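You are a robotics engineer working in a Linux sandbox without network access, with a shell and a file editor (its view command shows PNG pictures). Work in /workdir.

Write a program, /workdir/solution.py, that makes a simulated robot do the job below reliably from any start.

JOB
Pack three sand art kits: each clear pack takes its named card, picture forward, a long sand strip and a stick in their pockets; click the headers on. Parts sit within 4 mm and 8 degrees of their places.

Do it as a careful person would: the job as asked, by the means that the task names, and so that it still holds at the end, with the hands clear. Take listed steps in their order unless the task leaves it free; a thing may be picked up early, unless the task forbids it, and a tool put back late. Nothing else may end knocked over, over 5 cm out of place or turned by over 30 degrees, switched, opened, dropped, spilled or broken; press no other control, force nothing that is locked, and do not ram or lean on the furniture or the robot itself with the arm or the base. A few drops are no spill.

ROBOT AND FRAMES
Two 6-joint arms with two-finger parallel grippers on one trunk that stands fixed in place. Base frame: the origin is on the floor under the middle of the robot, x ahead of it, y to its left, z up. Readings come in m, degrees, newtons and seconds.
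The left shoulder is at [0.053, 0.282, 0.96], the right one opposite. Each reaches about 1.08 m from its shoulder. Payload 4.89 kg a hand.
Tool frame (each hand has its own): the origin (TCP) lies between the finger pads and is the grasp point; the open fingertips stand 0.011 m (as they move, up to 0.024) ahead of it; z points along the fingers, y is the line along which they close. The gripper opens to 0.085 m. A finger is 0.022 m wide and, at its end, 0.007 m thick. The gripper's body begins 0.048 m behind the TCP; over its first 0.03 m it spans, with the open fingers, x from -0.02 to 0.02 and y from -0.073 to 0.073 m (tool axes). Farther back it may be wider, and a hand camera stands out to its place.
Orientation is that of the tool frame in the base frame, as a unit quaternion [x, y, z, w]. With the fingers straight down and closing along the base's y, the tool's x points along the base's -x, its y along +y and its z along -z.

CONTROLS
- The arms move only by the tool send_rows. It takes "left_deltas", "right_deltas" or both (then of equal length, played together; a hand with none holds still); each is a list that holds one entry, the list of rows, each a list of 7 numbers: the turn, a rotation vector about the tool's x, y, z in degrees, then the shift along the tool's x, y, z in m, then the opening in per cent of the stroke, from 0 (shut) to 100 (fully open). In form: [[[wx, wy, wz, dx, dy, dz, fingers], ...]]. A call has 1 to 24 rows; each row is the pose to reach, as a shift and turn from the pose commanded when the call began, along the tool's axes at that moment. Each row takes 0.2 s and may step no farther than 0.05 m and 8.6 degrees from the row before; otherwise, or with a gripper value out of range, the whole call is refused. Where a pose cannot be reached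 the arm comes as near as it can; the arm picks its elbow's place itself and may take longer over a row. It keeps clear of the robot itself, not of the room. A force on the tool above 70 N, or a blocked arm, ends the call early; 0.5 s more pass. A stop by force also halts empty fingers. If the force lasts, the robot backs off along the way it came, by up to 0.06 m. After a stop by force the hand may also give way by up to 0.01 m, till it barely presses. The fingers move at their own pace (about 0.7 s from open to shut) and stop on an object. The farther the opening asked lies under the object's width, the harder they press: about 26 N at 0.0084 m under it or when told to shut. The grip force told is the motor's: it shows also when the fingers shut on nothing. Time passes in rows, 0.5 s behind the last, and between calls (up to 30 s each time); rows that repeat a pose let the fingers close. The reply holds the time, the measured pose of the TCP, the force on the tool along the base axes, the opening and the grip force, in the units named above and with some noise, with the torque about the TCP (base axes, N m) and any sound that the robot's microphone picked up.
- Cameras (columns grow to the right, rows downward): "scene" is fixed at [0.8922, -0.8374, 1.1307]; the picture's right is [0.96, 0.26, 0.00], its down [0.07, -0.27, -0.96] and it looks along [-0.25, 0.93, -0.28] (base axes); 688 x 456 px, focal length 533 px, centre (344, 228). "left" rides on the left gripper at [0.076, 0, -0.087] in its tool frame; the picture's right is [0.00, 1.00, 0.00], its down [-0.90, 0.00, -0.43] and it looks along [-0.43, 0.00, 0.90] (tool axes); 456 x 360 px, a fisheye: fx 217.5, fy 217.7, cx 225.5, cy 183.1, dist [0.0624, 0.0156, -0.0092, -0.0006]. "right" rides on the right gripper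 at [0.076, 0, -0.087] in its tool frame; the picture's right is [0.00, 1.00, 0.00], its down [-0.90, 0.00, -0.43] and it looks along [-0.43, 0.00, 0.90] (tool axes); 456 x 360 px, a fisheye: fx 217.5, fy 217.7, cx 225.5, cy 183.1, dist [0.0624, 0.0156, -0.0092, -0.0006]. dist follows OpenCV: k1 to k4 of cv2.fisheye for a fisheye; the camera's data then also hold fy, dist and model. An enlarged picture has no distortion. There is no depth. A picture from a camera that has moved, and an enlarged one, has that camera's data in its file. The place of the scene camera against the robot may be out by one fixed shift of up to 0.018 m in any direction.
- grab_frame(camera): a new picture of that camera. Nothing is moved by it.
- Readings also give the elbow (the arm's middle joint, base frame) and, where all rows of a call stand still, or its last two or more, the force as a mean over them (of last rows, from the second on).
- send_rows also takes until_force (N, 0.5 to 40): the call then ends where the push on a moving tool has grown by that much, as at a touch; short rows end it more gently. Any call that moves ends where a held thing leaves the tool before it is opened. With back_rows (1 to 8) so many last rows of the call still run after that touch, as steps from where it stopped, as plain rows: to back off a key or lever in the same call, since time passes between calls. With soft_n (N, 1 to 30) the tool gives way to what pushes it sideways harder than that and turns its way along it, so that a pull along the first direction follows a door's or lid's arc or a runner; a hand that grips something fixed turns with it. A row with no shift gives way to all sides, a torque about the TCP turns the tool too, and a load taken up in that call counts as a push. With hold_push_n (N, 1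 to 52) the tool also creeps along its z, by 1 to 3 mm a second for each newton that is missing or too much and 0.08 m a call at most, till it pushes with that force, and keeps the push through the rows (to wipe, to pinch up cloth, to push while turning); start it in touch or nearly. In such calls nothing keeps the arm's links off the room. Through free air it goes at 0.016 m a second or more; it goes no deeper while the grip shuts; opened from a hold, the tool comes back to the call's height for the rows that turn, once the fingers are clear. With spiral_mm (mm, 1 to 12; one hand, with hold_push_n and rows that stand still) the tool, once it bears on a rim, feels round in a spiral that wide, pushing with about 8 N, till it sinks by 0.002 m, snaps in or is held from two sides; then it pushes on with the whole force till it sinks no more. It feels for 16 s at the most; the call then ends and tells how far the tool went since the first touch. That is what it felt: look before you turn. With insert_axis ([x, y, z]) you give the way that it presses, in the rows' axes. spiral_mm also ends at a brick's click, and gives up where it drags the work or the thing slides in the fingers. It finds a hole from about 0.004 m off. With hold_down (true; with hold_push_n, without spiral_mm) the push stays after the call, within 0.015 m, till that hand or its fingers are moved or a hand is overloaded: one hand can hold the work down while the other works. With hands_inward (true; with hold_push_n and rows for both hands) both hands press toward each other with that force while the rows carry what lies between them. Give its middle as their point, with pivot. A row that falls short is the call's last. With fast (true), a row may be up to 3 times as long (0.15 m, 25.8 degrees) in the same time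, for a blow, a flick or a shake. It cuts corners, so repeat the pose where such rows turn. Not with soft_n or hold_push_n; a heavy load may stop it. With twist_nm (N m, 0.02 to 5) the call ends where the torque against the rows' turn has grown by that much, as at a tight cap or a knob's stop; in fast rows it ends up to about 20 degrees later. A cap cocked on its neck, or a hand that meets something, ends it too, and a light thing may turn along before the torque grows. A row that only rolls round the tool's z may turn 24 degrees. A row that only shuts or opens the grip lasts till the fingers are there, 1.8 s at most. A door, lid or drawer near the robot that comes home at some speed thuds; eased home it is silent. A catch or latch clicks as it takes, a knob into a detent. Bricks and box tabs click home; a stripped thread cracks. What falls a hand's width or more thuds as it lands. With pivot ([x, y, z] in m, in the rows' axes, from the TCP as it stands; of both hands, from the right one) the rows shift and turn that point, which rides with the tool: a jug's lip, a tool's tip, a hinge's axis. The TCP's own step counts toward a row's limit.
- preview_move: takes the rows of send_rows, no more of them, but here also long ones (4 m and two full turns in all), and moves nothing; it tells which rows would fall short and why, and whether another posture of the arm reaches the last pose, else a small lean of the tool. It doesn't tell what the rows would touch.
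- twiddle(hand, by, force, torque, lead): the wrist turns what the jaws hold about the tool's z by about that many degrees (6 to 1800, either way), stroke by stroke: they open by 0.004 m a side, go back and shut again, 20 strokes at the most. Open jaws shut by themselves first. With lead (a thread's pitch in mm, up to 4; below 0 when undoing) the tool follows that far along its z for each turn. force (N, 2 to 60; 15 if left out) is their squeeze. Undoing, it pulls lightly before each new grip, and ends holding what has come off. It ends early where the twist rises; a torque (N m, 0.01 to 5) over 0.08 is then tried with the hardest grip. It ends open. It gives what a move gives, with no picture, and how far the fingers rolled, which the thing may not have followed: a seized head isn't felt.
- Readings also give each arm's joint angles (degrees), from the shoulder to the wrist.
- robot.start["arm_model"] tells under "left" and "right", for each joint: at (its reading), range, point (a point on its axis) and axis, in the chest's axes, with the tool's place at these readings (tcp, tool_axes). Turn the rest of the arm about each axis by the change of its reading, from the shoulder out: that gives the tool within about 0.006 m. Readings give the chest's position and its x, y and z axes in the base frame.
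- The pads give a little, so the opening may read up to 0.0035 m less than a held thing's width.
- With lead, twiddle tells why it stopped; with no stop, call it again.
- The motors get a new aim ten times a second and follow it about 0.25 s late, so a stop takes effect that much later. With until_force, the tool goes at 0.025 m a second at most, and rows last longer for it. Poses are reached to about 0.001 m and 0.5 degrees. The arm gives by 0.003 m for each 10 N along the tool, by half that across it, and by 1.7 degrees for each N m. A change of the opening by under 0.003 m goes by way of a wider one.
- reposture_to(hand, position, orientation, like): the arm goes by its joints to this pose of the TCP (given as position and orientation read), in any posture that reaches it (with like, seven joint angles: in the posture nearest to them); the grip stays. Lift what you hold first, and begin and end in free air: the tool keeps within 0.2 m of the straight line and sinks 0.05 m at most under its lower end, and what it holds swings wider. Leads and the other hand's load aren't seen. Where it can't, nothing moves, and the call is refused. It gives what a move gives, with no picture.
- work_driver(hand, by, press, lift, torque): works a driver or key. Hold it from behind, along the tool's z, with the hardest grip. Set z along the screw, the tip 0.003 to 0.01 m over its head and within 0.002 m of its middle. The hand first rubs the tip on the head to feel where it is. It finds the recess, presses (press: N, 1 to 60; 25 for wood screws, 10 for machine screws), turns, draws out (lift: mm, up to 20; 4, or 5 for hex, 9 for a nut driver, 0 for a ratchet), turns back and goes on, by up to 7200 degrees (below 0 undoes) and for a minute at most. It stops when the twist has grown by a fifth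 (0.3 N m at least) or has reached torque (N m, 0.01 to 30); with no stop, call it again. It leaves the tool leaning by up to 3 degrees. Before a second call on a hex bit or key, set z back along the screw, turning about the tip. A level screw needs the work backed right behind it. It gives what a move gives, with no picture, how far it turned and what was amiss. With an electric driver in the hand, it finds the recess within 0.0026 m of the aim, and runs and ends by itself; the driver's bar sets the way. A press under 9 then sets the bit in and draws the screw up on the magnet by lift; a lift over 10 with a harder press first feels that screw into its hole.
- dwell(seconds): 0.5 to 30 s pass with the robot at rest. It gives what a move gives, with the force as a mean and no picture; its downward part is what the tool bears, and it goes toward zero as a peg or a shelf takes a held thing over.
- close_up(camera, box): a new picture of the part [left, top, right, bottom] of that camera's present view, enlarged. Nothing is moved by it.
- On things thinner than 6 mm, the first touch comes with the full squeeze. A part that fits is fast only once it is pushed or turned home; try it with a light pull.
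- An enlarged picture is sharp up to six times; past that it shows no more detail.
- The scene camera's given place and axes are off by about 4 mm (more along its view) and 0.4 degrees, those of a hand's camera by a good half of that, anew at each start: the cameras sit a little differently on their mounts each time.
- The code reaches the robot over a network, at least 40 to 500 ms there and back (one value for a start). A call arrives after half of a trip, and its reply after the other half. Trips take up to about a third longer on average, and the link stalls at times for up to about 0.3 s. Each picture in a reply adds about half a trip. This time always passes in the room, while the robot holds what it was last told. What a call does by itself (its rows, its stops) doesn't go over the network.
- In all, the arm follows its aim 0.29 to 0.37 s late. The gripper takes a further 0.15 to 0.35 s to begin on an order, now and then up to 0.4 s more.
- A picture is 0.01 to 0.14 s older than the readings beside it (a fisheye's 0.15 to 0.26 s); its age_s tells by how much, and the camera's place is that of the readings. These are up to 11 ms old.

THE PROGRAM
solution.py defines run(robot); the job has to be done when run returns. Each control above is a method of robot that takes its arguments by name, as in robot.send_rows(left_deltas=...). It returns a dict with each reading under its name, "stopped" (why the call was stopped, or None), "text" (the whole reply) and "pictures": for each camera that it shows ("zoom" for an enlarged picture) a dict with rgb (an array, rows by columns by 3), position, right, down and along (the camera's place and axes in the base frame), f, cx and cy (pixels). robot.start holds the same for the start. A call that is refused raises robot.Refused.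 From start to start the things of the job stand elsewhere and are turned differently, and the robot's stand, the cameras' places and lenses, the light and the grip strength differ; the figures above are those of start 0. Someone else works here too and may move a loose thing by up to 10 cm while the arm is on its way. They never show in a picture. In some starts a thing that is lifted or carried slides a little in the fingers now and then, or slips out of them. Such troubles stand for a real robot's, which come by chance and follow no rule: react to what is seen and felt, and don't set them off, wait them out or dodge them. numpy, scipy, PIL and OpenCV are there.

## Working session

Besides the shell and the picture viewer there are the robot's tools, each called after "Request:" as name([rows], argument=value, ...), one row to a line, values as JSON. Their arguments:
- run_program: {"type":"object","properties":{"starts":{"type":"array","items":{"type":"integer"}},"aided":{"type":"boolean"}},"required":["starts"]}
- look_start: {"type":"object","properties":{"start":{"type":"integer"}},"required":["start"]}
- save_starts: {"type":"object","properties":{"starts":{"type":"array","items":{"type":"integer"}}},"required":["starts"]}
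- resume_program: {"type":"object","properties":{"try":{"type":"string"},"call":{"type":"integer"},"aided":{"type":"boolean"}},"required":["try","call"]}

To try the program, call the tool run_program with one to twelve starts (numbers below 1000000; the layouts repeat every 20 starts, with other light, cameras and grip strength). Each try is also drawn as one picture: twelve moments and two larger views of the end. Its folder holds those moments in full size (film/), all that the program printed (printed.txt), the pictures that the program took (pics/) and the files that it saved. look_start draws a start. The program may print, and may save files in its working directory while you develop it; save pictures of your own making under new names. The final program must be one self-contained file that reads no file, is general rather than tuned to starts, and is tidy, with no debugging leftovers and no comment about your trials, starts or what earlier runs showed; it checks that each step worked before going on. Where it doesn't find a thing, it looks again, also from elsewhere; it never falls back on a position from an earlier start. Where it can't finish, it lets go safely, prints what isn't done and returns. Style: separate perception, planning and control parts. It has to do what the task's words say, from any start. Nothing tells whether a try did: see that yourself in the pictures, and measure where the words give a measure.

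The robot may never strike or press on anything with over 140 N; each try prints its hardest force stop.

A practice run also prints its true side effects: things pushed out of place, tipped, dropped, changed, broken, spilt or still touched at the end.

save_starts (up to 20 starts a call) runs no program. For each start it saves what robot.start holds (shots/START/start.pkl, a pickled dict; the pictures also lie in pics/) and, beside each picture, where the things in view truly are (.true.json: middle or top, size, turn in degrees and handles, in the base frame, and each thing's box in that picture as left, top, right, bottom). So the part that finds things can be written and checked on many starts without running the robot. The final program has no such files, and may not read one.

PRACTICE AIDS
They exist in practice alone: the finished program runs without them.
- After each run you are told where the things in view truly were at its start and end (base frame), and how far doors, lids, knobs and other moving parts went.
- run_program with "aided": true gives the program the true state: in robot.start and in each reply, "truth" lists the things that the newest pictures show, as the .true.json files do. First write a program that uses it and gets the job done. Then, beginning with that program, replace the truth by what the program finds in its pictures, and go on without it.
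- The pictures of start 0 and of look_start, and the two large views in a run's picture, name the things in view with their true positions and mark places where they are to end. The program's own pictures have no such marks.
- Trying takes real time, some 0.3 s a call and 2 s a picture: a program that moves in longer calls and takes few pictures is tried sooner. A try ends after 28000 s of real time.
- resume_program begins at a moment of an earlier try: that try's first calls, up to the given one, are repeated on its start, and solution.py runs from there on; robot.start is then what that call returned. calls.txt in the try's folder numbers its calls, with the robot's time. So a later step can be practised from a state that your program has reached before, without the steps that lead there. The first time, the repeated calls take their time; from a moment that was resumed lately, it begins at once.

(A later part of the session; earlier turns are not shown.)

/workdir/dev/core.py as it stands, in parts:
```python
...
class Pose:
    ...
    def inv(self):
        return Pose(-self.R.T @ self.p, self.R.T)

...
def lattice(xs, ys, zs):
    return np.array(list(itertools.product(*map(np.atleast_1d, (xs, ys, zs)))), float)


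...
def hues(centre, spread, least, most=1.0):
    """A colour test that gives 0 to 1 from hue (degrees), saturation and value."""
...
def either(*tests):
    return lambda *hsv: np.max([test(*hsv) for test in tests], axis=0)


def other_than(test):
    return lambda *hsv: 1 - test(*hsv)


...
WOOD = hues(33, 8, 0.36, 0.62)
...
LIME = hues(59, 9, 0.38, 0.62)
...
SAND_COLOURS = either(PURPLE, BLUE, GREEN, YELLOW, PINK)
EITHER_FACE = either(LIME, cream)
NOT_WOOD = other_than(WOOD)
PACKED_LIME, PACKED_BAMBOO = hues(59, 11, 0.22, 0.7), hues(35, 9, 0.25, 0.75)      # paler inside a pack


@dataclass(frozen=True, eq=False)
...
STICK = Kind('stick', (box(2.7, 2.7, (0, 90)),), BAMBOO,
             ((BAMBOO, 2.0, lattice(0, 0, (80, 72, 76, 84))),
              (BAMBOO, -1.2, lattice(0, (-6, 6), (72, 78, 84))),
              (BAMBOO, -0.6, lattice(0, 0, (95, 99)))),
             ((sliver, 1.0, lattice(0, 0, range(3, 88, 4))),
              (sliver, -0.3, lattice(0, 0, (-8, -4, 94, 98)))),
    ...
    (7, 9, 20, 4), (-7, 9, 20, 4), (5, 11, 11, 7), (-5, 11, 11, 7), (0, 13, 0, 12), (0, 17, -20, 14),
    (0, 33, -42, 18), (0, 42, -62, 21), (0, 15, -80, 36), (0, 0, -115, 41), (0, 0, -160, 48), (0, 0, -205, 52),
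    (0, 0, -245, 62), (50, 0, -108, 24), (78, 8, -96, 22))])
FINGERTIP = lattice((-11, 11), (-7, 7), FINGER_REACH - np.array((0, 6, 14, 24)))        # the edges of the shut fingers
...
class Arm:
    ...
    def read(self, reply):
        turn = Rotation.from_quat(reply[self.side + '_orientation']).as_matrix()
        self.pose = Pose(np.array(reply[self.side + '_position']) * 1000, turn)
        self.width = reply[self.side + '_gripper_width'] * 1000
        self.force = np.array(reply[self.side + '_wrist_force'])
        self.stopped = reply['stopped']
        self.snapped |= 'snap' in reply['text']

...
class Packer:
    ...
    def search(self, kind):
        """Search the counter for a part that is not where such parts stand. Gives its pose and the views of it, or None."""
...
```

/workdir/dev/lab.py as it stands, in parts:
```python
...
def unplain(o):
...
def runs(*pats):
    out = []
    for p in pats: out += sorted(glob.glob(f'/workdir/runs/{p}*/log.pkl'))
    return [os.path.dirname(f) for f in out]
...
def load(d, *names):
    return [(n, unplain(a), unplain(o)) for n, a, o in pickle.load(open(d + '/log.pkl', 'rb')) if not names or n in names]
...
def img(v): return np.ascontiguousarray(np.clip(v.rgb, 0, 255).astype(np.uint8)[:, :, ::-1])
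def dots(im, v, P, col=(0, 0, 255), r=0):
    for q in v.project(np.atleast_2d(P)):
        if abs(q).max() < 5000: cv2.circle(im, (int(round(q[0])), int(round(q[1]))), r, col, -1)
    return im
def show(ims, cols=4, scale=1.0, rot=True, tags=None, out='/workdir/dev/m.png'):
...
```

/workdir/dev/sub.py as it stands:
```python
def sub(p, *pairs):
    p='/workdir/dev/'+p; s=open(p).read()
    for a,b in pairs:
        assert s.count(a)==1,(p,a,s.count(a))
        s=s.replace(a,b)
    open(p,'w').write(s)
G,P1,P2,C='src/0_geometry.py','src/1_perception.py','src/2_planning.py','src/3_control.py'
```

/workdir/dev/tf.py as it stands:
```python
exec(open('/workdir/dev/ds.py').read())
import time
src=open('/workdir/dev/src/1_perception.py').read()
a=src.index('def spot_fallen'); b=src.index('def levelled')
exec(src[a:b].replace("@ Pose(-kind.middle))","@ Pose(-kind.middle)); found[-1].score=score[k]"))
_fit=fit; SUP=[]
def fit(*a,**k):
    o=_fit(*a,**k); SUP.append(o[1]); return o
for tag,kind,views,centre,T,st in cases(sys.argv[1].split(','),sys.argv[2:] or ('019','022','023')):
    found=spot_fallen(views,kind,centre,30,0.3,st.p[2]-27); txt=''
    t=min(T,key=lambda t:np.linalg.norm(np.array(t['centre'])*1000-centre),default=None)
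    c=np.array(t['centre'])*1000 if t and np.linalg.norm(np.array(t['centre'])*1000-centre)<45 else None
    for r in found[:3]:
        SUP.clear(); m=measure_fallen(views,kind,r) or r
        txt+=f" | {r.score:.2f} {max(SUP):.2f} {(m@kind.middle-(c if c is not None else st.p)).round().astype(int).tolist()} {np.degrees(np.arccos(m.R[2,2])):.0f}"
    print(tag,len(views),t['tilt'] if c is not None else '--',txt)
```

View /workdir/dev/m.png

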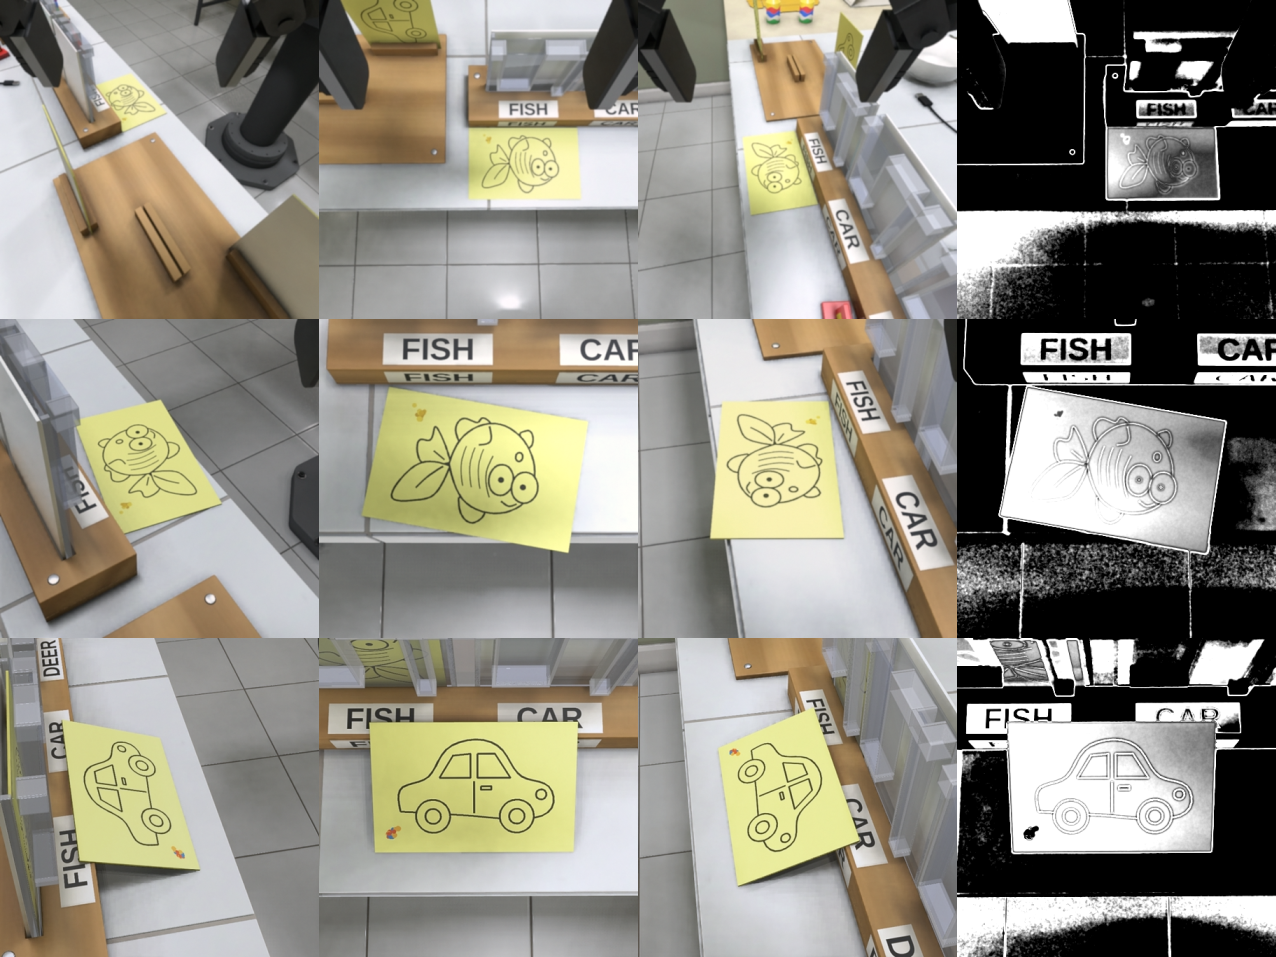

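```bash
cd /workdir/dev; python3 tf.py card 031 | cut -c1-110 > a.txt; python3 - <<'E'
exec(open('sub.py').read())
sub(G,("""EITHER_FACE = either(LIME, cream)
NOT_WOOD = other_than(WOOD)
PACKED_LIME, PACKED_BAMBOO = hues(59, 11, 0.22, 0.7), hues(35, 9, 0.25, 0.75)      # paler inside a pack
""","""NOT_WOOD = other_than(WOOD)
PALE_LIME, PALE_BAMBOO = hues(59, 11, 0.22, 0.7), hues(35, 9, 0.25, 0.75)      # inside a pack, or in the lamps' glare
EITHER_FACE = either(PALE_LIME, cream)
"""),
("""    (0, 33, -42, 18), (0, 42, -62, 21),""","""    (0, 33, -42, 18), (0, 42, -62, 21),""")) if 0 else None
sub(G,("""EITHER_FACE = either(LIME, cream)
NOT_WOOD = other_than(WOOD)
PACKED_LIME, PACKED_BAMBOO = hues(59, 11, 0.22, 0.7), hues(35, 9, 0.25, 0.75)      # paler inside a pack
""","""NOT_WOOD = other_than(WOOD)
PALE_LIME, PALE_BAMBOO = hues(59, 11, 0.22, 0.7), hues(35, 9, 0.25, 0.75)      # inside a pack, or in the lamps' glare
EITHER_FACE = either(PALE_LIME, cream)
"""))
sub(P1,("PACKED_LIME","PALE_LIME"),("PACKED_BAMBOO","PALE_BAMBOO"))
sub(P2,("""    (0, 33, -42, 18), (0, 42, -62, 21), (0, 15, -80, 36), (0, 0, -115, 41), (0, 0, -160, 48), (0, 0, -205, 52),
    (0, 0, -245, 62), (50, 0, -108, 24), (78, 8, -96, 22))])""",
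"""    (0, 33, -42, 18), (0, 42, -62, 21), (0, 14, -64, 21), (-42, 9, -89, 9), (-33, 28, -89, 9), (-14, 41, -89, 9),
    (14, 41, -89, 9), (33, 28, -89, 9), (0, 0, -120, 52), (0, 0, -160, 52), (0, 0, -205, 52), (0, 0, -245, 62),
    (50, 0, -108, 24), (78, 8, -96, 22))])"""))
E
python3 tf.py card 031 | cut -c1-110 > b.txt; paste <(cut -c1-52 a.txt) <(cut -c8-80 b.txt) | column -t -s$'\t'
```

```text
bash: column: command not found
```

```bash
cd /workdir/dev; paste <(cut -c1-42 a.txt) <(cut -d' ' -f4- b.txt | cut -c1-70)
```

```text
420.1 3 82  | 0.85 0.69 [0, 1, 3] 98	 | 0.93 0.66 [0, 1, 3] 82
420.2 3 14  | 0.88 0.91 [0, 0, 2] 14	 | 0.84 0.88 [0, 0, 2] 166 | 0.54 0.51 [33, -31, 15] 0
420.3 3 13  | 0.83 0.86 [0, 1, 1] 167	 | 0.87 0.86 [0, 1, 1] 13
421.1 3 90  | 0.85 0.95 [-1, 0, 0] 90	 | 0.96 0.94 [-1, 0, -1] 90
421.2 3 90  | 0.80 0.92 [-1, 0, -1] 90 | 0	 | 0.92 0.92 [-1, 0, -1] 90
421.3 3 --  | 0.82 0.93 [28, 205, -1] 90 |	 | 0.77 0.93 [28, 205, -2] 90
423.1 3 14  | 0.55 0.46 [32, 15, 14] 3	 | 0.55 0.48 [32, 16, 14] 3
423.2 3 14  | 0.93 0.98 [0, -1, 1] 166	 | 0.95 0.98 [0, -1, 1] 166
423.3 3 93  | 0.88 0.91 [0, -1, 1] 93	 | 0.93 0.89 [0, -1, 1] 87
423.4 3 90  | 0.90 1.00 [0, 0, 0] 90	 | 1.00 1.00 [0, 0, 0] 90
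424.1 3 83  | 0.70 0.64 [-1, 1, -3] 83	 | 0.93 0.75 [-1, 1, -3] 97
424.2 3 83  | 0.75 0.81 [0, 2, -2] 84	 | 0.93 0.83 [0, 2, -2] 84
424.3 3 90  | 0.54 0.56 [-1, 1, -2] 90 | 0	 | 0.85 0.63 [-1, 0, -3] 90
424.4 3 --  | 0.46 0.30 [-44, 87, -18] 83	 | 0.87 0.78 [-57, 44, -11] 90 | 0.51 0.23 [-36, 88, -28] 88
424.5 3 --  | 0.88 0.59 [-52, 382, 40] 6	 | 0.82 0.59 [-52, 382, 40] 6
424.6 3 --  | 0.43 0.14 [133, 252, 152] 1	
424.7 3 90  | 0.48 0.38 [-5, -9, 9] 89	 | 0.88 0.71 [-3, 0, 1] 87
424.8 3 90 	 | 0.91 0.76 [-3, 0, -1] 90
424.9 3 -- 	
424.10 3 --  | 0.64 0.39 [-67, 391, 71] 4 	 | 0.63 0.35 [-70, 387, 66] 9
424.11 3 103  | 0.93 0.70 [-2, 0, -2] 77	 | 1.00 0.64 [0, 0, -2] 104
427.1 3 --  | 0.88 0.97 [-104, 191, -25] 8	 | 0.88 0.97 [-104, 191, -25] 96
427.2 3 --  | 0.87 0.98 [-107, 186, -25] 9	 | 0.87 0.98 [-107, 186, -25] 96
427.3 3 90  | 0.84 0.90 [0, 0, -1] 90 | 0.	 | 0.97 0.90 [0, 0, -1] 90
427.4 3 90  | 0.83 0.88 [-1, 25, -1] 90	 | 0.96 0.88 [-1, 25, -1] 90
427.5 3 81  | 0.84 0.95 [1, 0, 0] 100	 | 0.99 0.96 [1, 0, 0] 100
427.6 3 81  | 0.82 0.93 [0, -2, 0] 81	 | 0.99 0.94 [0, -2, 0] 99
427.7 3 81  | 0.83 0.94 [0, -5, 0] 81	 | 0.99 0.95 [0, -5, 0] 81
427.8 3 81  | 0.80 0.92 [0, -5, 0] 100	 | 0.98 0.94 [0, -5, 0] 99
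427.9 3 81  | 0.82 0.94 [-1, -7, 0] 81	 | 0.98 0.94 [-1, -7, 0] 99
427.10 3 81  | 0.74 0.93 [-1, -9, 0] 81	 | 0.99 0.94 [-1, -9, 0] 81
428.1 3 37  | 0.78 0.82 [-1, -1, -2] 143 |	 | 0.81 0.75 [1, -2, 2] 144 | 0.44 0.29 [18, -35, 32] 84
428.2 3 37  | 0.63 0.86 [-1, -1, -1] 143 |	 | 0.78 0.85 [-1, -1, -1] 37
428.3 3 37  | 0.67 0.82 [-1, -1, -1] 143 |	 | 0.71 0.82 [-1, -1, -1] 143 | 0.43 0.24 [-27, 29, 40] 153
428.4 3 83  | 0.78 0.69 [-1, -1, 0] 99	 | 0.95 0.73 [-1, -1, 0] 99
428.5 3 15  | 0.68 0.52 [1, -1, 1] 15	 | 0.65 0.50 [0, -4, 3] 15
428.6 3 15  | 0.79 0.85 [-1, -1, -1] 15	 | 0.73 0.84 [-1, -1, -1] 165
430.1 3 77  | 0.58 0.84 [0, -1, 0] 76	 | 0.96 0.94 [0, -1, 0] 77
430.2 3 --  | 0.68 0.20 [258, 250, 21] 96	 | 0.70 0.21 [258, 249, 20] 97
430.3 3 --  | 0.63 0.24 [250, 248, 28] 86	 | 0.63 0.25 [250, 248, 28] 93
430.4 3 --  | 0.47 0.12 [171, 282, 162] 59	 | 0.45 0.10 [171, 281, 150] 143
430.5 3 --  | 0.47 0.12 [238, 266, 18] 88	 | 0.45 0.17 [235, 271, 19] 91
430.6 3 -- 	
430.7 3 --  | 0.87 0.60 [-57, 384, 48] 173	 | 0.82 0.56 [-55, 383, 45] 7
430.8 3 77  | 0.66 0.89 [0, -1, 0] 104	 | 0.94 0.97 [0, -1, 0] 76
432.1 3 94  | 0.97 0.85 [0, 0, 1] 94	 | 1.00 0.88 [0, 1, 1] 86
432.2 3 19  | 0.80 0.82 [0, 0, 1] 18 | 0.5	 | 0.88 0.73 [0, 0, 2] 19
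432.3 3 90  | 0.82 0.79 [1, 0, 2] 90	 | 0.85 0.84 [1, 1, 2] 90
432.4 3 90  | 0.82 0.75 [1, 0, 2] 90	 | 0.85 0.79 [1, 0, 2] 90
432.5 3 90  | 0.81 0.70 [1, 0, 3] 90	 | 0.84 0.78 [1, 0, 2] 90
432.6 3 90  | 0.83 0.74 [1, 0, 3] 90	 | 0.85 0.75 [1, 0, 2] 90
432.7 3 90  | 0.82 0.64 [1, 0, 3] 90	 | 0.86 0.73 [1, 0, 2] 90
432.8 3 90  | 0.83 0.77 [1, 0, 2] 90	 | 0.85 0.76 [1, 0, 2] 90
435.1 3 --  | 0.52 0.25 [40, 229, 77] 10	 | 0.63 0.35 [41, 240, 71] 78
435.2 3 3  | 0.87 0.45 [0, 1, 6] 7	 | 0.86 0.46 [0, 1, 7] 7
435.3 3 --  | 0.44 0.25 [50, 521, -16] 80	 | 0.43 0.24 [51, 521, -27] 92
435.4 3 --  | 0.84 0.55 [58, 227, 38] 3	 | 0.86 0.51 [59, 226, 42] 173
435.5 3 3  | 0.77 0.45 [-1, 1, 9] 173	 | 0.79 0.60 [0, 2, 0] 4 | 0.42 0.19 [-6, 1, 61] 22
435.6 3 --  | 0.54 0.27 [37, 208, 69] 77 |	 | 0.59 0.30 [44, 231, 70] 3 | 0.42 0.33 [15, 226, 125] 126
435.7 3 90  | 0.52 0.71 [0, 2, 0] 90	 | 0.96 0.75 [0, 2, 0] 90
435.8 3 84  | 0.89 0.70 [-1, 0, 1] 84	 | 1.00 0.71 [0, 2, -1] 96
435.9 3 20  | 0.79 0.78 [-1, 1, 2] 160	 | 0.81 0.78 [-1, 1, 2] 20
436.1 3 90  | 0.53 0.63 [0, 0, 0] 90	 | 0.82 0.78 [0, 0, 0] 90
436.2 3 --  | 0.59 0.38 [46, 244, 60] 79	 | 0.68 0.39 [57, 230, 49] 10 | 0.44 0.18 [30, 251, 86] 126
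436.3 3 3  | 0.91 0.53 [2, 1, 3] 7	 | 0.87 0.53 [2, 1, 3] 7
436.4 3 -- 	 | 0.42 0.11 [199, 310, 157] 30
436.5 3 --  | 0.67 0.34 [-65, 389, 58] 8 |	 | 0.65 0.35 [-61, 390, 52] 17 | 0.46 0.22 [-60, 382, 100] 153
436.6 3 3  | 0.79 0.49 [1, 0, 5] 8 | 0.44 	 | 0.81 0.42 [-1, 1, 9] 5 | 0.44 0.30 [-12, -3, 55] 3
436.7 3 3  | 0.89 0.71 [0, 1, 0] 3 | 0.43 	 | 0.91 0.67 [-1, 1, 14] 3
436.8 3 --  | 0.45 0.13 [8, -10, 23] 54 | 	 | 0.47 0.15 [11, 3, -8] 101 | 0.44 0.22 [-11, 34, 24] 96
436.9 3 -- 	
436.10 3 --  | 0.88 0.52 [-53, 382, 41] 6	 | 0.83 0.53 [-54, 383, 42] 6
436.11 3 90  | 0.46 0.40 [15, 28, 9] 78	 | 0.65 0.45 [17, 24, 9] 100 | 0.53 0.30 [-16, -12, 27] 89
436.12 3 --  | 0.67 0.48 [-59, 384, 51] 8 	 | 0.66 0.35 [-65, 381, 58] 5
```

```bash
cd /workdir/dev; cat > t2.py <<'E'
exec(open('/workdir/dev/lab.py').read())
ims=[];tags=[]
for s in (420,421,423,424,435,436):
    L=load(f'/workdir/runs/031_start{s}','stand','measure_fallen'); st=L[0][1][0]; k=0
    for n,a,o in L[1:]:
        if a[1] is STICK and o:
            m=st.inv()@o@STICK.middle
            if -45<m[0]<-20 and abs(m[1])<130 and m[2]>-8 and abs(o.R[2,2])<0.6 and k<1:
                k+=1; print(s,m.round(),(st.inv()@o).R[:,2].round(2))
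                ims+=[dots(img(v),v,o@lattice(0,0,range(0,91,10)),r=1) for v in a[0]]
show(ims,6,0.55)
E
python3 t2.py
```

```text
421 [-34.  92.  10.] [-0.29 -0.82  0.48]
423 [-30. -85.  16.] [-0.04  0.96  0.29]
424 [ -26. -100.   -3.] [-0.36  0.76  0.54]
436 [-26.  97.  -5.] [-0.3   0.84  0.45]
```

View /workdir/dev/m.png

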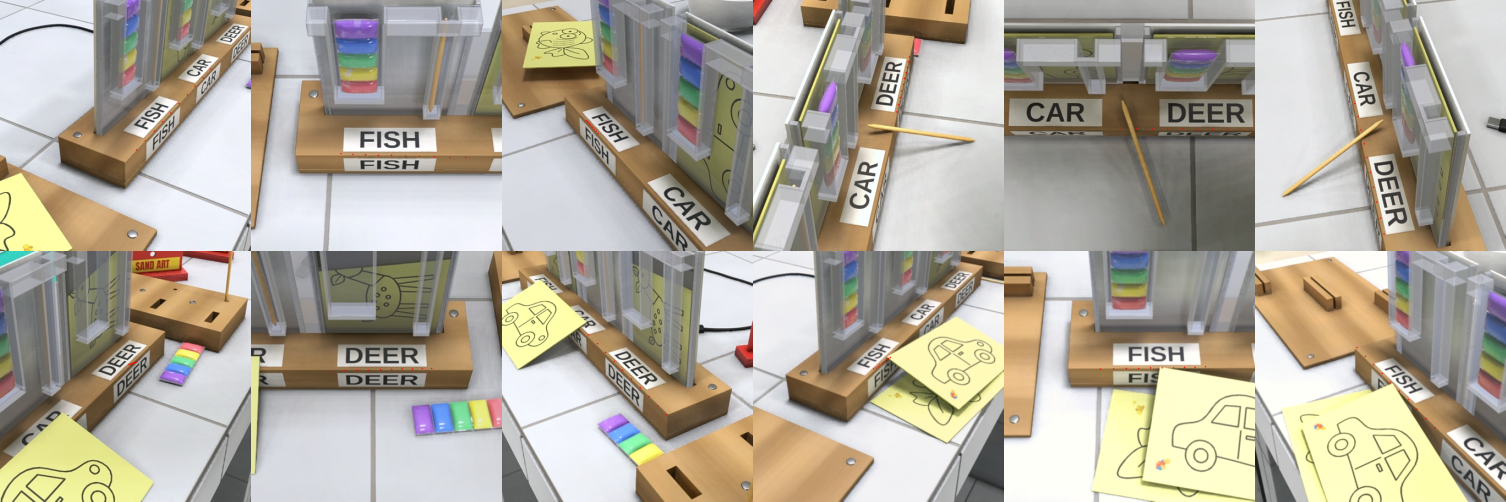

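```bash
cd /workdir/dev; cat > t2.py <<'E'
exec(open('/workdir/dev/lab.py').read())
import re
rows=[]
for d in runs('031'):
    raw=pickle.load(open(d+'/log.pkl','rb')); st=[unplain(a[0]) for n,a,o in raw if n=='stand'][0]
    at=None;seen=set()
    for l in open(d+'/said.txt'):
        if 'INJECTED' in l: at=st.inv()@np.array([float(x) for x in re.search(r'\[(.*)\]',l).group(1).split()]); kind=None
        if 'AFTER DROP' in l: kind=l.split()[3]
        if 'TRUTH' in l and at is not None:
            T=[t for t in re.findall(r"\('([^']*)', (\[[^\]]*\]), ([-\d.]+), (\d+)",l) if t not in seen]; seen|=set(T)
            T=[t for t in T if int(t[3])>8] or T
            rows.append((kind,at.round().astype(int).tolist(),[(t[1],round(float(t[2])),t[3]) for t in T[-1:]])); at=None
for r in sorted((r for r in rows if r[0] in('strip','stick')),key=lambda r:(r[0],r[1][1])): print(r[0],r[1],*r[2])
E
python3 t2.py | tr -d "'" | sed 's/, /,/g' | paste - -; cat ../runs/030*/said.txt | grep -E "DROP (strip|stick) lean 10" | sed -E 's/^[0-9]+ DROP //; s/lean 10 from//; s/, /,/g' | sort | paste - - -
```

```text
stick [24,-268,224] ([48,-323,-26],-155,90)	stick [20,-261,187] ([47,-287,9],-138,76)
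stick [18,-258,188] ([3,-256,22],-113,7)	stick [69,-258,189] ([65,-251,22],-114,6)
stick [-35,-257,222] ([6,-304,-26],100,90)	stick [25,-257,222] ([33,-288,-26],90,90)
stick [49,-238,224] ([-81,-143,-26],-156,90)	stick [11,-230,221] ([27,-164,-21],-61,95)
stick [30,-216,222] ([94,-191,-5],99,117)	stick [-11,-204,222] ([25,-182,-26],-91,90)
stick [-25,-179,222] ([0,-182,1],143,88)	stick [-32,-179,222] ([-21,-176,-26],-89,90)
stick [-31,-177,222] ([29,-170,-25],104,90)	stick [-33,-177,222] ([-23,-144,0],-89,90)
stick [-27,-177,222] ([5,-170,-20],-80,97)	stick [-28,-139,224] ([-65,-104,-26],-26,90)
stick [-31,-126,222] ([-67,-112,-26],142,90)	stick [-31,-126,222] ([-24,-122,17],-87,19)
stick [-32,-126,222] ([-73,-106,-26],-33,90)	stick [-32,-126,222] ([-44,-137,-26],6,90)
stick [-31,-126,222] ([-25,-124,16],-106,19)	stick [-32,-114,222] ([-42,-41,-26],-175,90)
stick [-28,-107,221] ([-36,-58,-25],175,90)	stick [-27,-103,222] ([-51,-55,-9],115,67)
stick [-31,-102,223] ([-84,-49,-26],-59,90)	stick [-29,-74,222] ([-57,-25,-16],-172,103)
stick [-37,-7,222] ([-101,55,-26],-58,90)	stick [-46,60,222] ([-223,54,-786],-85,90)
strip [14,-220,167] ([8,-211,11],-90,5)	strip [-39,-217,201] ([-51,-151,-24],-7,90)
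strip [-41,-215,202] ([-28,-212,9],-90,69)	strip [65,-212,169] ([63,-210,11],-90,3)
strip [-40,-212,202] ([-32,-171,-24],-97,90)	strip [80,-212,202] ([142,-288,-23],128,91)
strip [21,-212,202] ([53,-88,-24],-14,90)	strip [75,-211,168] ([65,-209,11],-90,0)
strip [82,-211,202] ([113,-183,-23],2,90)	strip [15,-211,168] ([-22,-234,0],-99,90)
strip [-6,-198,202] ([32,-171,-24],97,90)	strip [2,-189,203] ([-47,-152,-24],5,90)
strip [-34,-187,199] ([-354,25,-784],-98,90)	strip [-34,-179,202] ([-44,-172,-24],-92,90)
strip [-30,-179,202] ([-31,-170,-23],-88,90)	strip [-31,-177,202] ([0,-171,-24],-90,90)
strip [-31,-177,202] ([-26,-77,2],169,90)	strip [-36,-177,202] ([-92,-159,-24],99,90)
strip [-30,-144,202] ([-47,-81,-23],-179,90)	strip [-35,-115,199] ([-101,-107,-24],-71,90)
strip [-36,-112,203] ([-91,-120,-24],-158,90)	strip [-28,-112,203] ([-28,-96,13],-89,34)
strip [-30,-22,202] ([-69,-17,-23],-123,90)	strip [-31,-22,203] ([-378,537,-784],-100,90)
strip [-30,17,202] ([-64,30,-23],-51,90)	strip [-43,41,203] ([-68,48,-24],-91,90)
strip [-39,73,202] ([-71,80,-23],-83,90)	strip [-35,104,200] ([-83,125,-24],44,90)
stick  [-21,-194] [([12,-158,0],-31,90)]	stick  [-3,-233] [([-8,-162,-22],-98,87)]	stick  [-30,-201] [([56,-147,-25],134,90)]
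stick  [-49,-105] [([-50,-70,-26],-173,90),([7,-254,22],-90,3),([67,-254,22],-90,3)]	stick  [-49,-124] [([-78,-140,-26],-71,90)]	stick  [-49,-175] [([-14,-174,-26],-91,90)]
stick  [-49,-175] [([-5,-174,-26],-91,90)]	stick  [-49,-175] [([-7,-171,-26],-89,90)]	stick  [-49,-27] [([-54,-36,-10],-54,69)]
stick  [-49,-34] [([-78,28,-26],-139,90)]	stick  [-49,35] [([-61,103,-26],150,90)]	stick  [-50,-200] [([-61,-136,-26],-1,90)]
stick  [-51,-104] [([-38,-49,-25],9,90)]	stick  [-51,-201] [([-19,-222,-2],149,90)]	stick  [36,-233] [([-41,-241,-2],99,90)]
strip  [-49,-110] [([-88,-106,-21],-62,86)]	strip  [-49,-111] [([-69,-156,-22],-126,87),([-52,-99,-1],0,59)]	strip  [-49,-175] [([-36,-174,1],104,89)]
strip  [-49,-175] [([-37,-167,-9],24,66)]	strip  [-49,-175] [([-92,-65,-23],176,90)]	strip  [-49,-20] [([-68,-28,-24],154,90)]
strip  [-49,-59] [([-58,-96,-18],-158,80)]	strip  [-49,-78] [([-100,-114,-24],-46,90)]	strip  [-49,19] [([-64,1,-23],-89,90)]
strip  [-49,19] [([-71,32,-24],-71,90)]	strip  [-49,19] [([-79,14,-24],-48,90)]	strip  [-49,80] [([-20,43,2],-180,90)]
strip  [28,-198] [([-15,-194,8],-89,90)]	strip  [28,-198] [([-35,-175,-7],-168,122)]	
```

```bash
cd /workdir/dev; ./rep3.sh 028 | grep -E "header" | sed -E 's/ -> [^A-Z]*STANDING/ ST/' | cut -c1-150; python3 - <<'E'
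s=open('t2.py').read().replace("in('strip','stick')","in('header',)")
exec(s)
E
cat ../runs/030*/said.txt | grep -E "DROP (header)" | sed -E 's/^[0-9]+ DROP header //; s/lean 0 from//; s/, /,/g' | sort | paste - - -
```

```text
  drop header0 -> [76,-95,-19] y38 t108 S[76,-95,-20] Pl10 wipe S[97,-132,-19] Pl10 miss S[97,-132,-19] Pl21 HO ok RECOVERED 
  drop header1 ST ok RECOVERED 
  drop header2 -> [289,-100,-19] y84 t108 S[290,-100,-20] PN noslide LOST 
  drop header0 ST ok RECOVERED 
  drop header1 -> [266,-119,-18] y-40 t108 SNone SNone LOST 
  drop header2 ST short nh header2 S[162,-328,-19] Pr30 HO ok RECOVERED 
  drop header0 -> [89,-144,-7] y60 t154 S[89,-145,-8] PN wipe S[98,-136,-20] Pr7 miss S[98,-136,-20] Pr7 HO ok RECOVERED 
  drop header1 -> [89,-4,-3] y89 t5 S[89,-5,-3] ok RECOVERED 
  drop header2 ST ok RECOVERED 
  drop header0 -> [129,80,-18] y108 t108 S[129,80,-17] PN wipe short S[118,100,-17] PN noslide LOST -> [118,99,-18] y108 t108 
  drop header1 ST ok RECOVERED 
  drop header2 -> [205,-235,-17] y155 t107 S[205,-235,-17] PN noslide LOST 
  drop header0 ST ok RECOVERED 
  drop header1 -> [186,-392,-16] y-16 t108 S[186,-392,-17] Pr17 HO ok RECOVERED 
  drop header2 ST ok RECOVERED 
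  drop header0 -> [-14,-378,-18] y18 t108 S[-15,-378,-20] Pr6 HO ok RECOVERED 
  drop header1 -> [278,27,-17] y-36 t108 S[278,26,-17] PN noslide LOST 
  drop header2 ST SNone S[410,-118,-3] PN noslide S[398,-123,-4] PN noslide short SNone LOST 
  drop header0 -> [-580,-150,-745] y-54 t98 
  drop header1 -> [82,-242,19] y51 t0 S[82,-243,18] ok RECOVERED 
  drop header2 -> [-586,-157,-747] y-34 t108 -> [95,-420,-5] y-115 t0 
header [-4, -494, 133] ('[-50, -514, -19]', -66, '108')
header [40, -434, 175] ('[39, -428, -6]', 72, '0')
header [-6, -426, 199] ('[-6, -421, -6]', -87, '0')
header [137, -425, 200] ('[198, -420, -17]', 94, '108')
header [-28, -425, 201] ('[-40, -485, -18]', 130, '108')
header [128, -407, 167] ('[93, -375, -18]', -135, '108')
header [123, -340, 199] ('[125, -339, -6]', 91, '0')
header [6, -333, 174] ('[9, -326, -6]', 38, '0')
header [-57, -256, 171] ('[-54, -239, 18]', -95, '0')
header [-36, -254, 174] ('[-37, -244, 18]', 94, '0')
header [-25, -211, 199] ('[-24, -213, 18]', 69, '0')
header [-34, -209, 200] ('[-31, -215, 19]', -85, '0')
header [-29, -203, 200] ('[-2, -298, -5]', -99, '110')
header [-34, -196, 200] ('[11, -188, 6]', -90, '108')
header [-51, -177, 175] ('[-50, -140, 17]', 89, '100')
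header [-51, -177, 200] ('[-450, -169, -779]', 144, '108')
header [-50, -177, 175] ('[-109, 3, -18]', 135, '110')
header [-50, -177, 200] ('[-57, 134, -5]', -82, '0')
header [74, -145, 199] ('[82, -125, -17]', 145, '97')
header [-52, -138, 200] ('[-55, -156, 8]', 90, '158')
header [-50, -103, 199] ('[-74, -129, -17]', -113, '97')
header [-48, -98, 173] ('[-275, -360, -778]', 149, '108')
header [-52, -28, 173] ('[-94, -29, -19]', -89, '108')
header [-51, 11, 173] ('[-50, 29, -6]', 90, '0')
header [-52, 18, 175] ('[-45, 33, -6]', 92, '0')
 [-19,-220] [([135,-348,-5],3,1)]	 [-22,-274] [([-27,-256,18],74,0)]	 [-28,-351] [([-29,-339,-6],-77,0)]
 [-55,-147] [([-388,-212,-779],-95,108)]	 [-56,-104] [([-62,-325,-6],-24,0),([-52,-70,-4],-98,3)]	 [-56,-175] [([-209,-96,-778],89,108)]
 [-56,-175] [([-47,-331,-6],-86,0),([-58,-118,-6],-89,180)]	 [-56,-175] [([-503,176,-779],160,108)]	 [-56,-175] [([-629,-1032,-779],-9,108)]
 [-56,-175] [([-64,-116,-2],-85,105),([-68,-49,-7],-67,82)]	 [-56,-175] [([-72,-34,-16],62,104)]	 [-56,-175] [([-80,-170,-6],22,72)]
 [-56,-175] [([-86,-88,-16],-16,118)]	 [-56,-70] [([-100,-106,-19],-12,108),([-68,-71,-4],-63,83)]	 [-56,-71] [([-53,-49,-17],87,100)]
 [-56,-97] [([-52,-111,3],-90,12)]	 [-56,-97] [([-71,-85,-16],-115,100)]	 [-56,58] [([-91,78,-18],166,108)]
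 [-56,97] [([-56,102,-5],-90,0)]	 [-56,97] [([-93,126,-18],143,108)]	 [-57,-105] [([-59,-92,-5],-102,0)]
 [-8,-237] [([148,-210,-18],119,108)]	 [-9,-163] [([50,-342,-6],73,0),([51,-232,5],38,108)]	 [105,-386] [([249,-409,-4],94,0)]
 [57,-314] [([76,-340,-19],-134,108)]	 [95,-299] [([220,-312,-4],85,0)]	
```

```bash
cd /workdir/runs; f(){ grep -v "stops so far: [0-9], the hardest at [0-9.]* N$" 031_start$1/said.txt | sed -E 's/ +/ /g; s/stops so far[^|]*\| //; s/: the force on the tool changed.*/ touch/' | grep -A$3 -F "AFTER DROP $2" | grep -v -E "survey|strays" | cut -c1-150; }; f 424 "strip 0" 26; echo; f 428 "strip 0" 20; echo; f 427 "card 2" 42;  echo; f 423 "stick 1" 16; echo; f 420 "stick 0" 16; echo; f 430 "stick 1" 14
```

```text
1210 AFTER DROP strip 0 [-54, -217, 98]
1214 TRUTH [('long sand strip', [-51, -151, -24], -7.0, 90)]
1271 SEARCH strip [-52, -152, -25] [83.4 90. 0. ]
1271 PINCH PLAN right 7 23 [ 751.2 -157.7 785.2 -180. 0. -96.6]
1285 ! right [ 751.3 -157.7 807.1] 35.2 stopped in row 8 (right hand) touch
1285 take right False off [ 0. -0.2 -21.9] 35.2 [-0.8 0. 0.2]
1334 SEARCH strip [-52, -152, -24] [83.1 90. 0. ]
1334 PINCH PLAN right 6 23 [ 751. -157.4 786.2 -180. 0. -96.9]
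1352 ! right [ 752.4 -157.2 783. ] 34.9 stopped in row 22 (right hand) touch
1356 take right True off [ 0.5 -1.2 2.1] 21.7 [-1.5 0.8 3.9]
1374 grip 5.9 [-0.9 -1.1 2.1]
1374 take left True off [-1. -0.4 0.3] 5.9 [-0.9 -1.1 2.1]
1382 HAND OVER True
1396 lined (0, 0) [ 0.2 0.2 2.9 -0.1 -0.1 -0.1] slid [ 0.5 1.9 1. -0.3 0. 0. ] pack [-2.7 0.1]
1400 sink 9.0 9.5 [ 0.8 -0.1 0.2] x -1.5
1402 sink 44.1 44.2 [-0.1 0.1 -0.7] x -1.0
1406 sure strip 0
1406 RESULT strip recovered wall 1719
1422 choose strip 1 0 [872, -194, 762, 0, 0, 0]

1270 AFTER DROP strip 0 [-39, -212, 204]
1275 TRUTH [('long sand strip', [-31, -170, -23], -88.0, 90)]
1286 short right [ 645.1 -260.2 898.8 179.8 39.5 -150.3] [ 642.8 -254.7 902.9 -180. 39.5 -150.2]
1329 SEARCH strip [-30, -171, -25] [ 1.5 90. 0. ]
1329 PINCH PLAN right 30 23 [ 695. -157.2 783.2 180. 20. -178.5]
1348 ! right [ 685.2 -158.3 808.9] 35.4 stopped in row 5 (right hand) touch
1348 take right False off [ 0.4 -0.8 -27.5] 35.4 [ 0. -0.3 0.8]
1395 SEARCH strip [-31, -171, -25] [ 1.5 90. -0. ]
1395 PINCH PLAN right 30 23 [ 694.8 -157.3 783.3 -180. 20. -178.5]
1413 ! right [ 684.4 -156.7 808.6] 34.9 stopped in row 5 (right hand) touch
1413 take right False off [ 1.2 0.9 -27.3] 34.9 [-1.1 0.6 1.1]

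868 AFTER DROP card 2 [-25, 318, 249]
873 TRUTH [('deer card', [12, 244, -7], -86.0, 81)]
928 SEARCH card [13, 244, -6] [-177.2 99.6 -7.6]
928 PINCH PLAN left 7 76.8 [ 817.3 308. 788.4 176.5 9.6 -177.2]
947 ! left [817.1 308.3 790.4] 84.9 stopped in row 20 (left hand) touch
950 take left True off [-0.8 2.5 -5.8] 75.0 [-2.1 5.6 7.3]
956 NOT HELD left 76.8 [812. 304.4 816.1] 73.2
1012 SEARCH card [12, 242, -7] [ 2.9 80.5 7.4]
1012 PINCH PLAN left 11 76.8 [ 802.8 305.3 785.9 176.5 9.5 -177.1]
1033 ! left [801.3 304.7 787.8] 85.3 stopped in row 20 (left hand) touch
1040 take left True off [ 0.3 0.6 -6.7] 74.4 [-1.8 3.1 6.3]
1045 NOT HELD left 76.8 [797.9 302.2 812.5] 73.1
1102 SEARCH card [12, 240, -7] [ 3.2 80.5 7. ]
1102 PINCH PLAN left 15 76.9 [ 830.1 304.5 790.7 176.5 9.5 -176.8]
1183 SEARCH card [12, 240, -7] [-176.7 99.5 -7. ]
1183 PINCH PLAN left 7 76.9 [ 816.3 303.8 788.5 176.5 9.5 -176.7]
1200 ! left [814.8 303.2 790.5] 84.7 stopped in row 19 (left hand) touch
1204 take left True off [ 1. 0.5 -6.2] 74.5 [-0.7 0.9 5.9]
1209 NOT HELD left 76.9 [810.9 301.5 815.6] 73.0
1262 SEARCH card [12, 237, -7] [ 3.6 80.6 6.6]
1262 PINCH PLAN left 10 76.9 [ 802. 300.5 786.3 176.5 9.4 -176.4]
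1279 ! left [801.4 299.7 788.3] 85.3 stopped in row 20 (left hand) touch
1285 NOT HELD left 76.9 [802.3 299.7 793.4] 73.9
1288 take left False off [-1.5 -0.4 -7.4] 85.3 [-0.7 -0.4 -0.4]

1775 AFTER DROP stick 1 [-27, -169, 222]
1779 TRUTH [('long bamboo stick', [-51, -55, -9], 115.0, 67)]
1885 SEARCH stick [-50, -56, -7] [19.8 67.1 0. ]
1885 PINCH PLAN right 1 3 [ 597.5 -94.9 800. -180. 2.9 -160.2]
1901 ! right [598.7 -96. 805.7] 11.5 stopped in row 18 (right hand) touch
1908 NOT HELD right 3 [599.9 -95.2 804.8] 0.0
1910 take right False off [-2.2 -1.2 -4.6] 11.8 [-0.5 0.1 0.2]
1955 SEARCH stick [-30, -85, 16] [92.2 73.3 0. ]

1888 AFTER DROP stick 0 [-34, -79, 222]
1896 TRUTH [('long bamboo stick', [-101, 55, -26], -58.0, 90)]
2009 SEARCH stick [-100, 56, -24] [31.7 90. 0. ]
2009 PINCH PLAN left 7 3 [ 655.7 170.4 785.7 -180. -20. -148.3]
2032 ! left [655.3 170.6 786.7] 11.5 stopped in row 21 (left hand) touch
2036 take left True off [1.5 0.6 0. ] 2.6 [-3.2 3.2 14.8]
2046 ! left [ 726.3 154.8 1033.7] 0.0 heard: thud, thud | stopped in row 15 (left hand): the held thing left the tool; the commanded pose is now the m
2046 short left [ 726.3 154.8 1033.7 170. 1.2 149. ] [ 786.8 132.1 1040.8 158.1 23.4 80.9]
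2050 NOT HELD left 3 [ 725.5 154.3 1033.1] 0.0

1694 AFTER DROP stick 1 [-30, -168, 224]
1698 TRUTH [('long bamboo stick', [-84, -49, -26], -59.0, 90)]
1810 SEARCH stick [-85, -50, -27] [-149. 90. 0.]
1810 PINCH PLAN left 7 3 [ 623.9 14.6 782.6 -180. 20. -149. ]
1828 ! left [623. 14.7 786.5] 12.5 stopped in row 19 (left hand) touch
1831 take left True off [-1.4 0.5 -3.4] 2.6 [-3.3 -0.2 9.8]
1835 ! left [615.5 10.9 816.9] 0.0 stopped in row 3 (left hand): the held thing left the tool; the commanded pose is now the measured one
1835 short left [ 615.5 10.9 816.9 179.8 20.1 -149. ] [ 615.1 9.3 1027. -180. 20. -149. ]
1838 NOT HELD left 3 [614.7 10.5 817.3] 0.0
```

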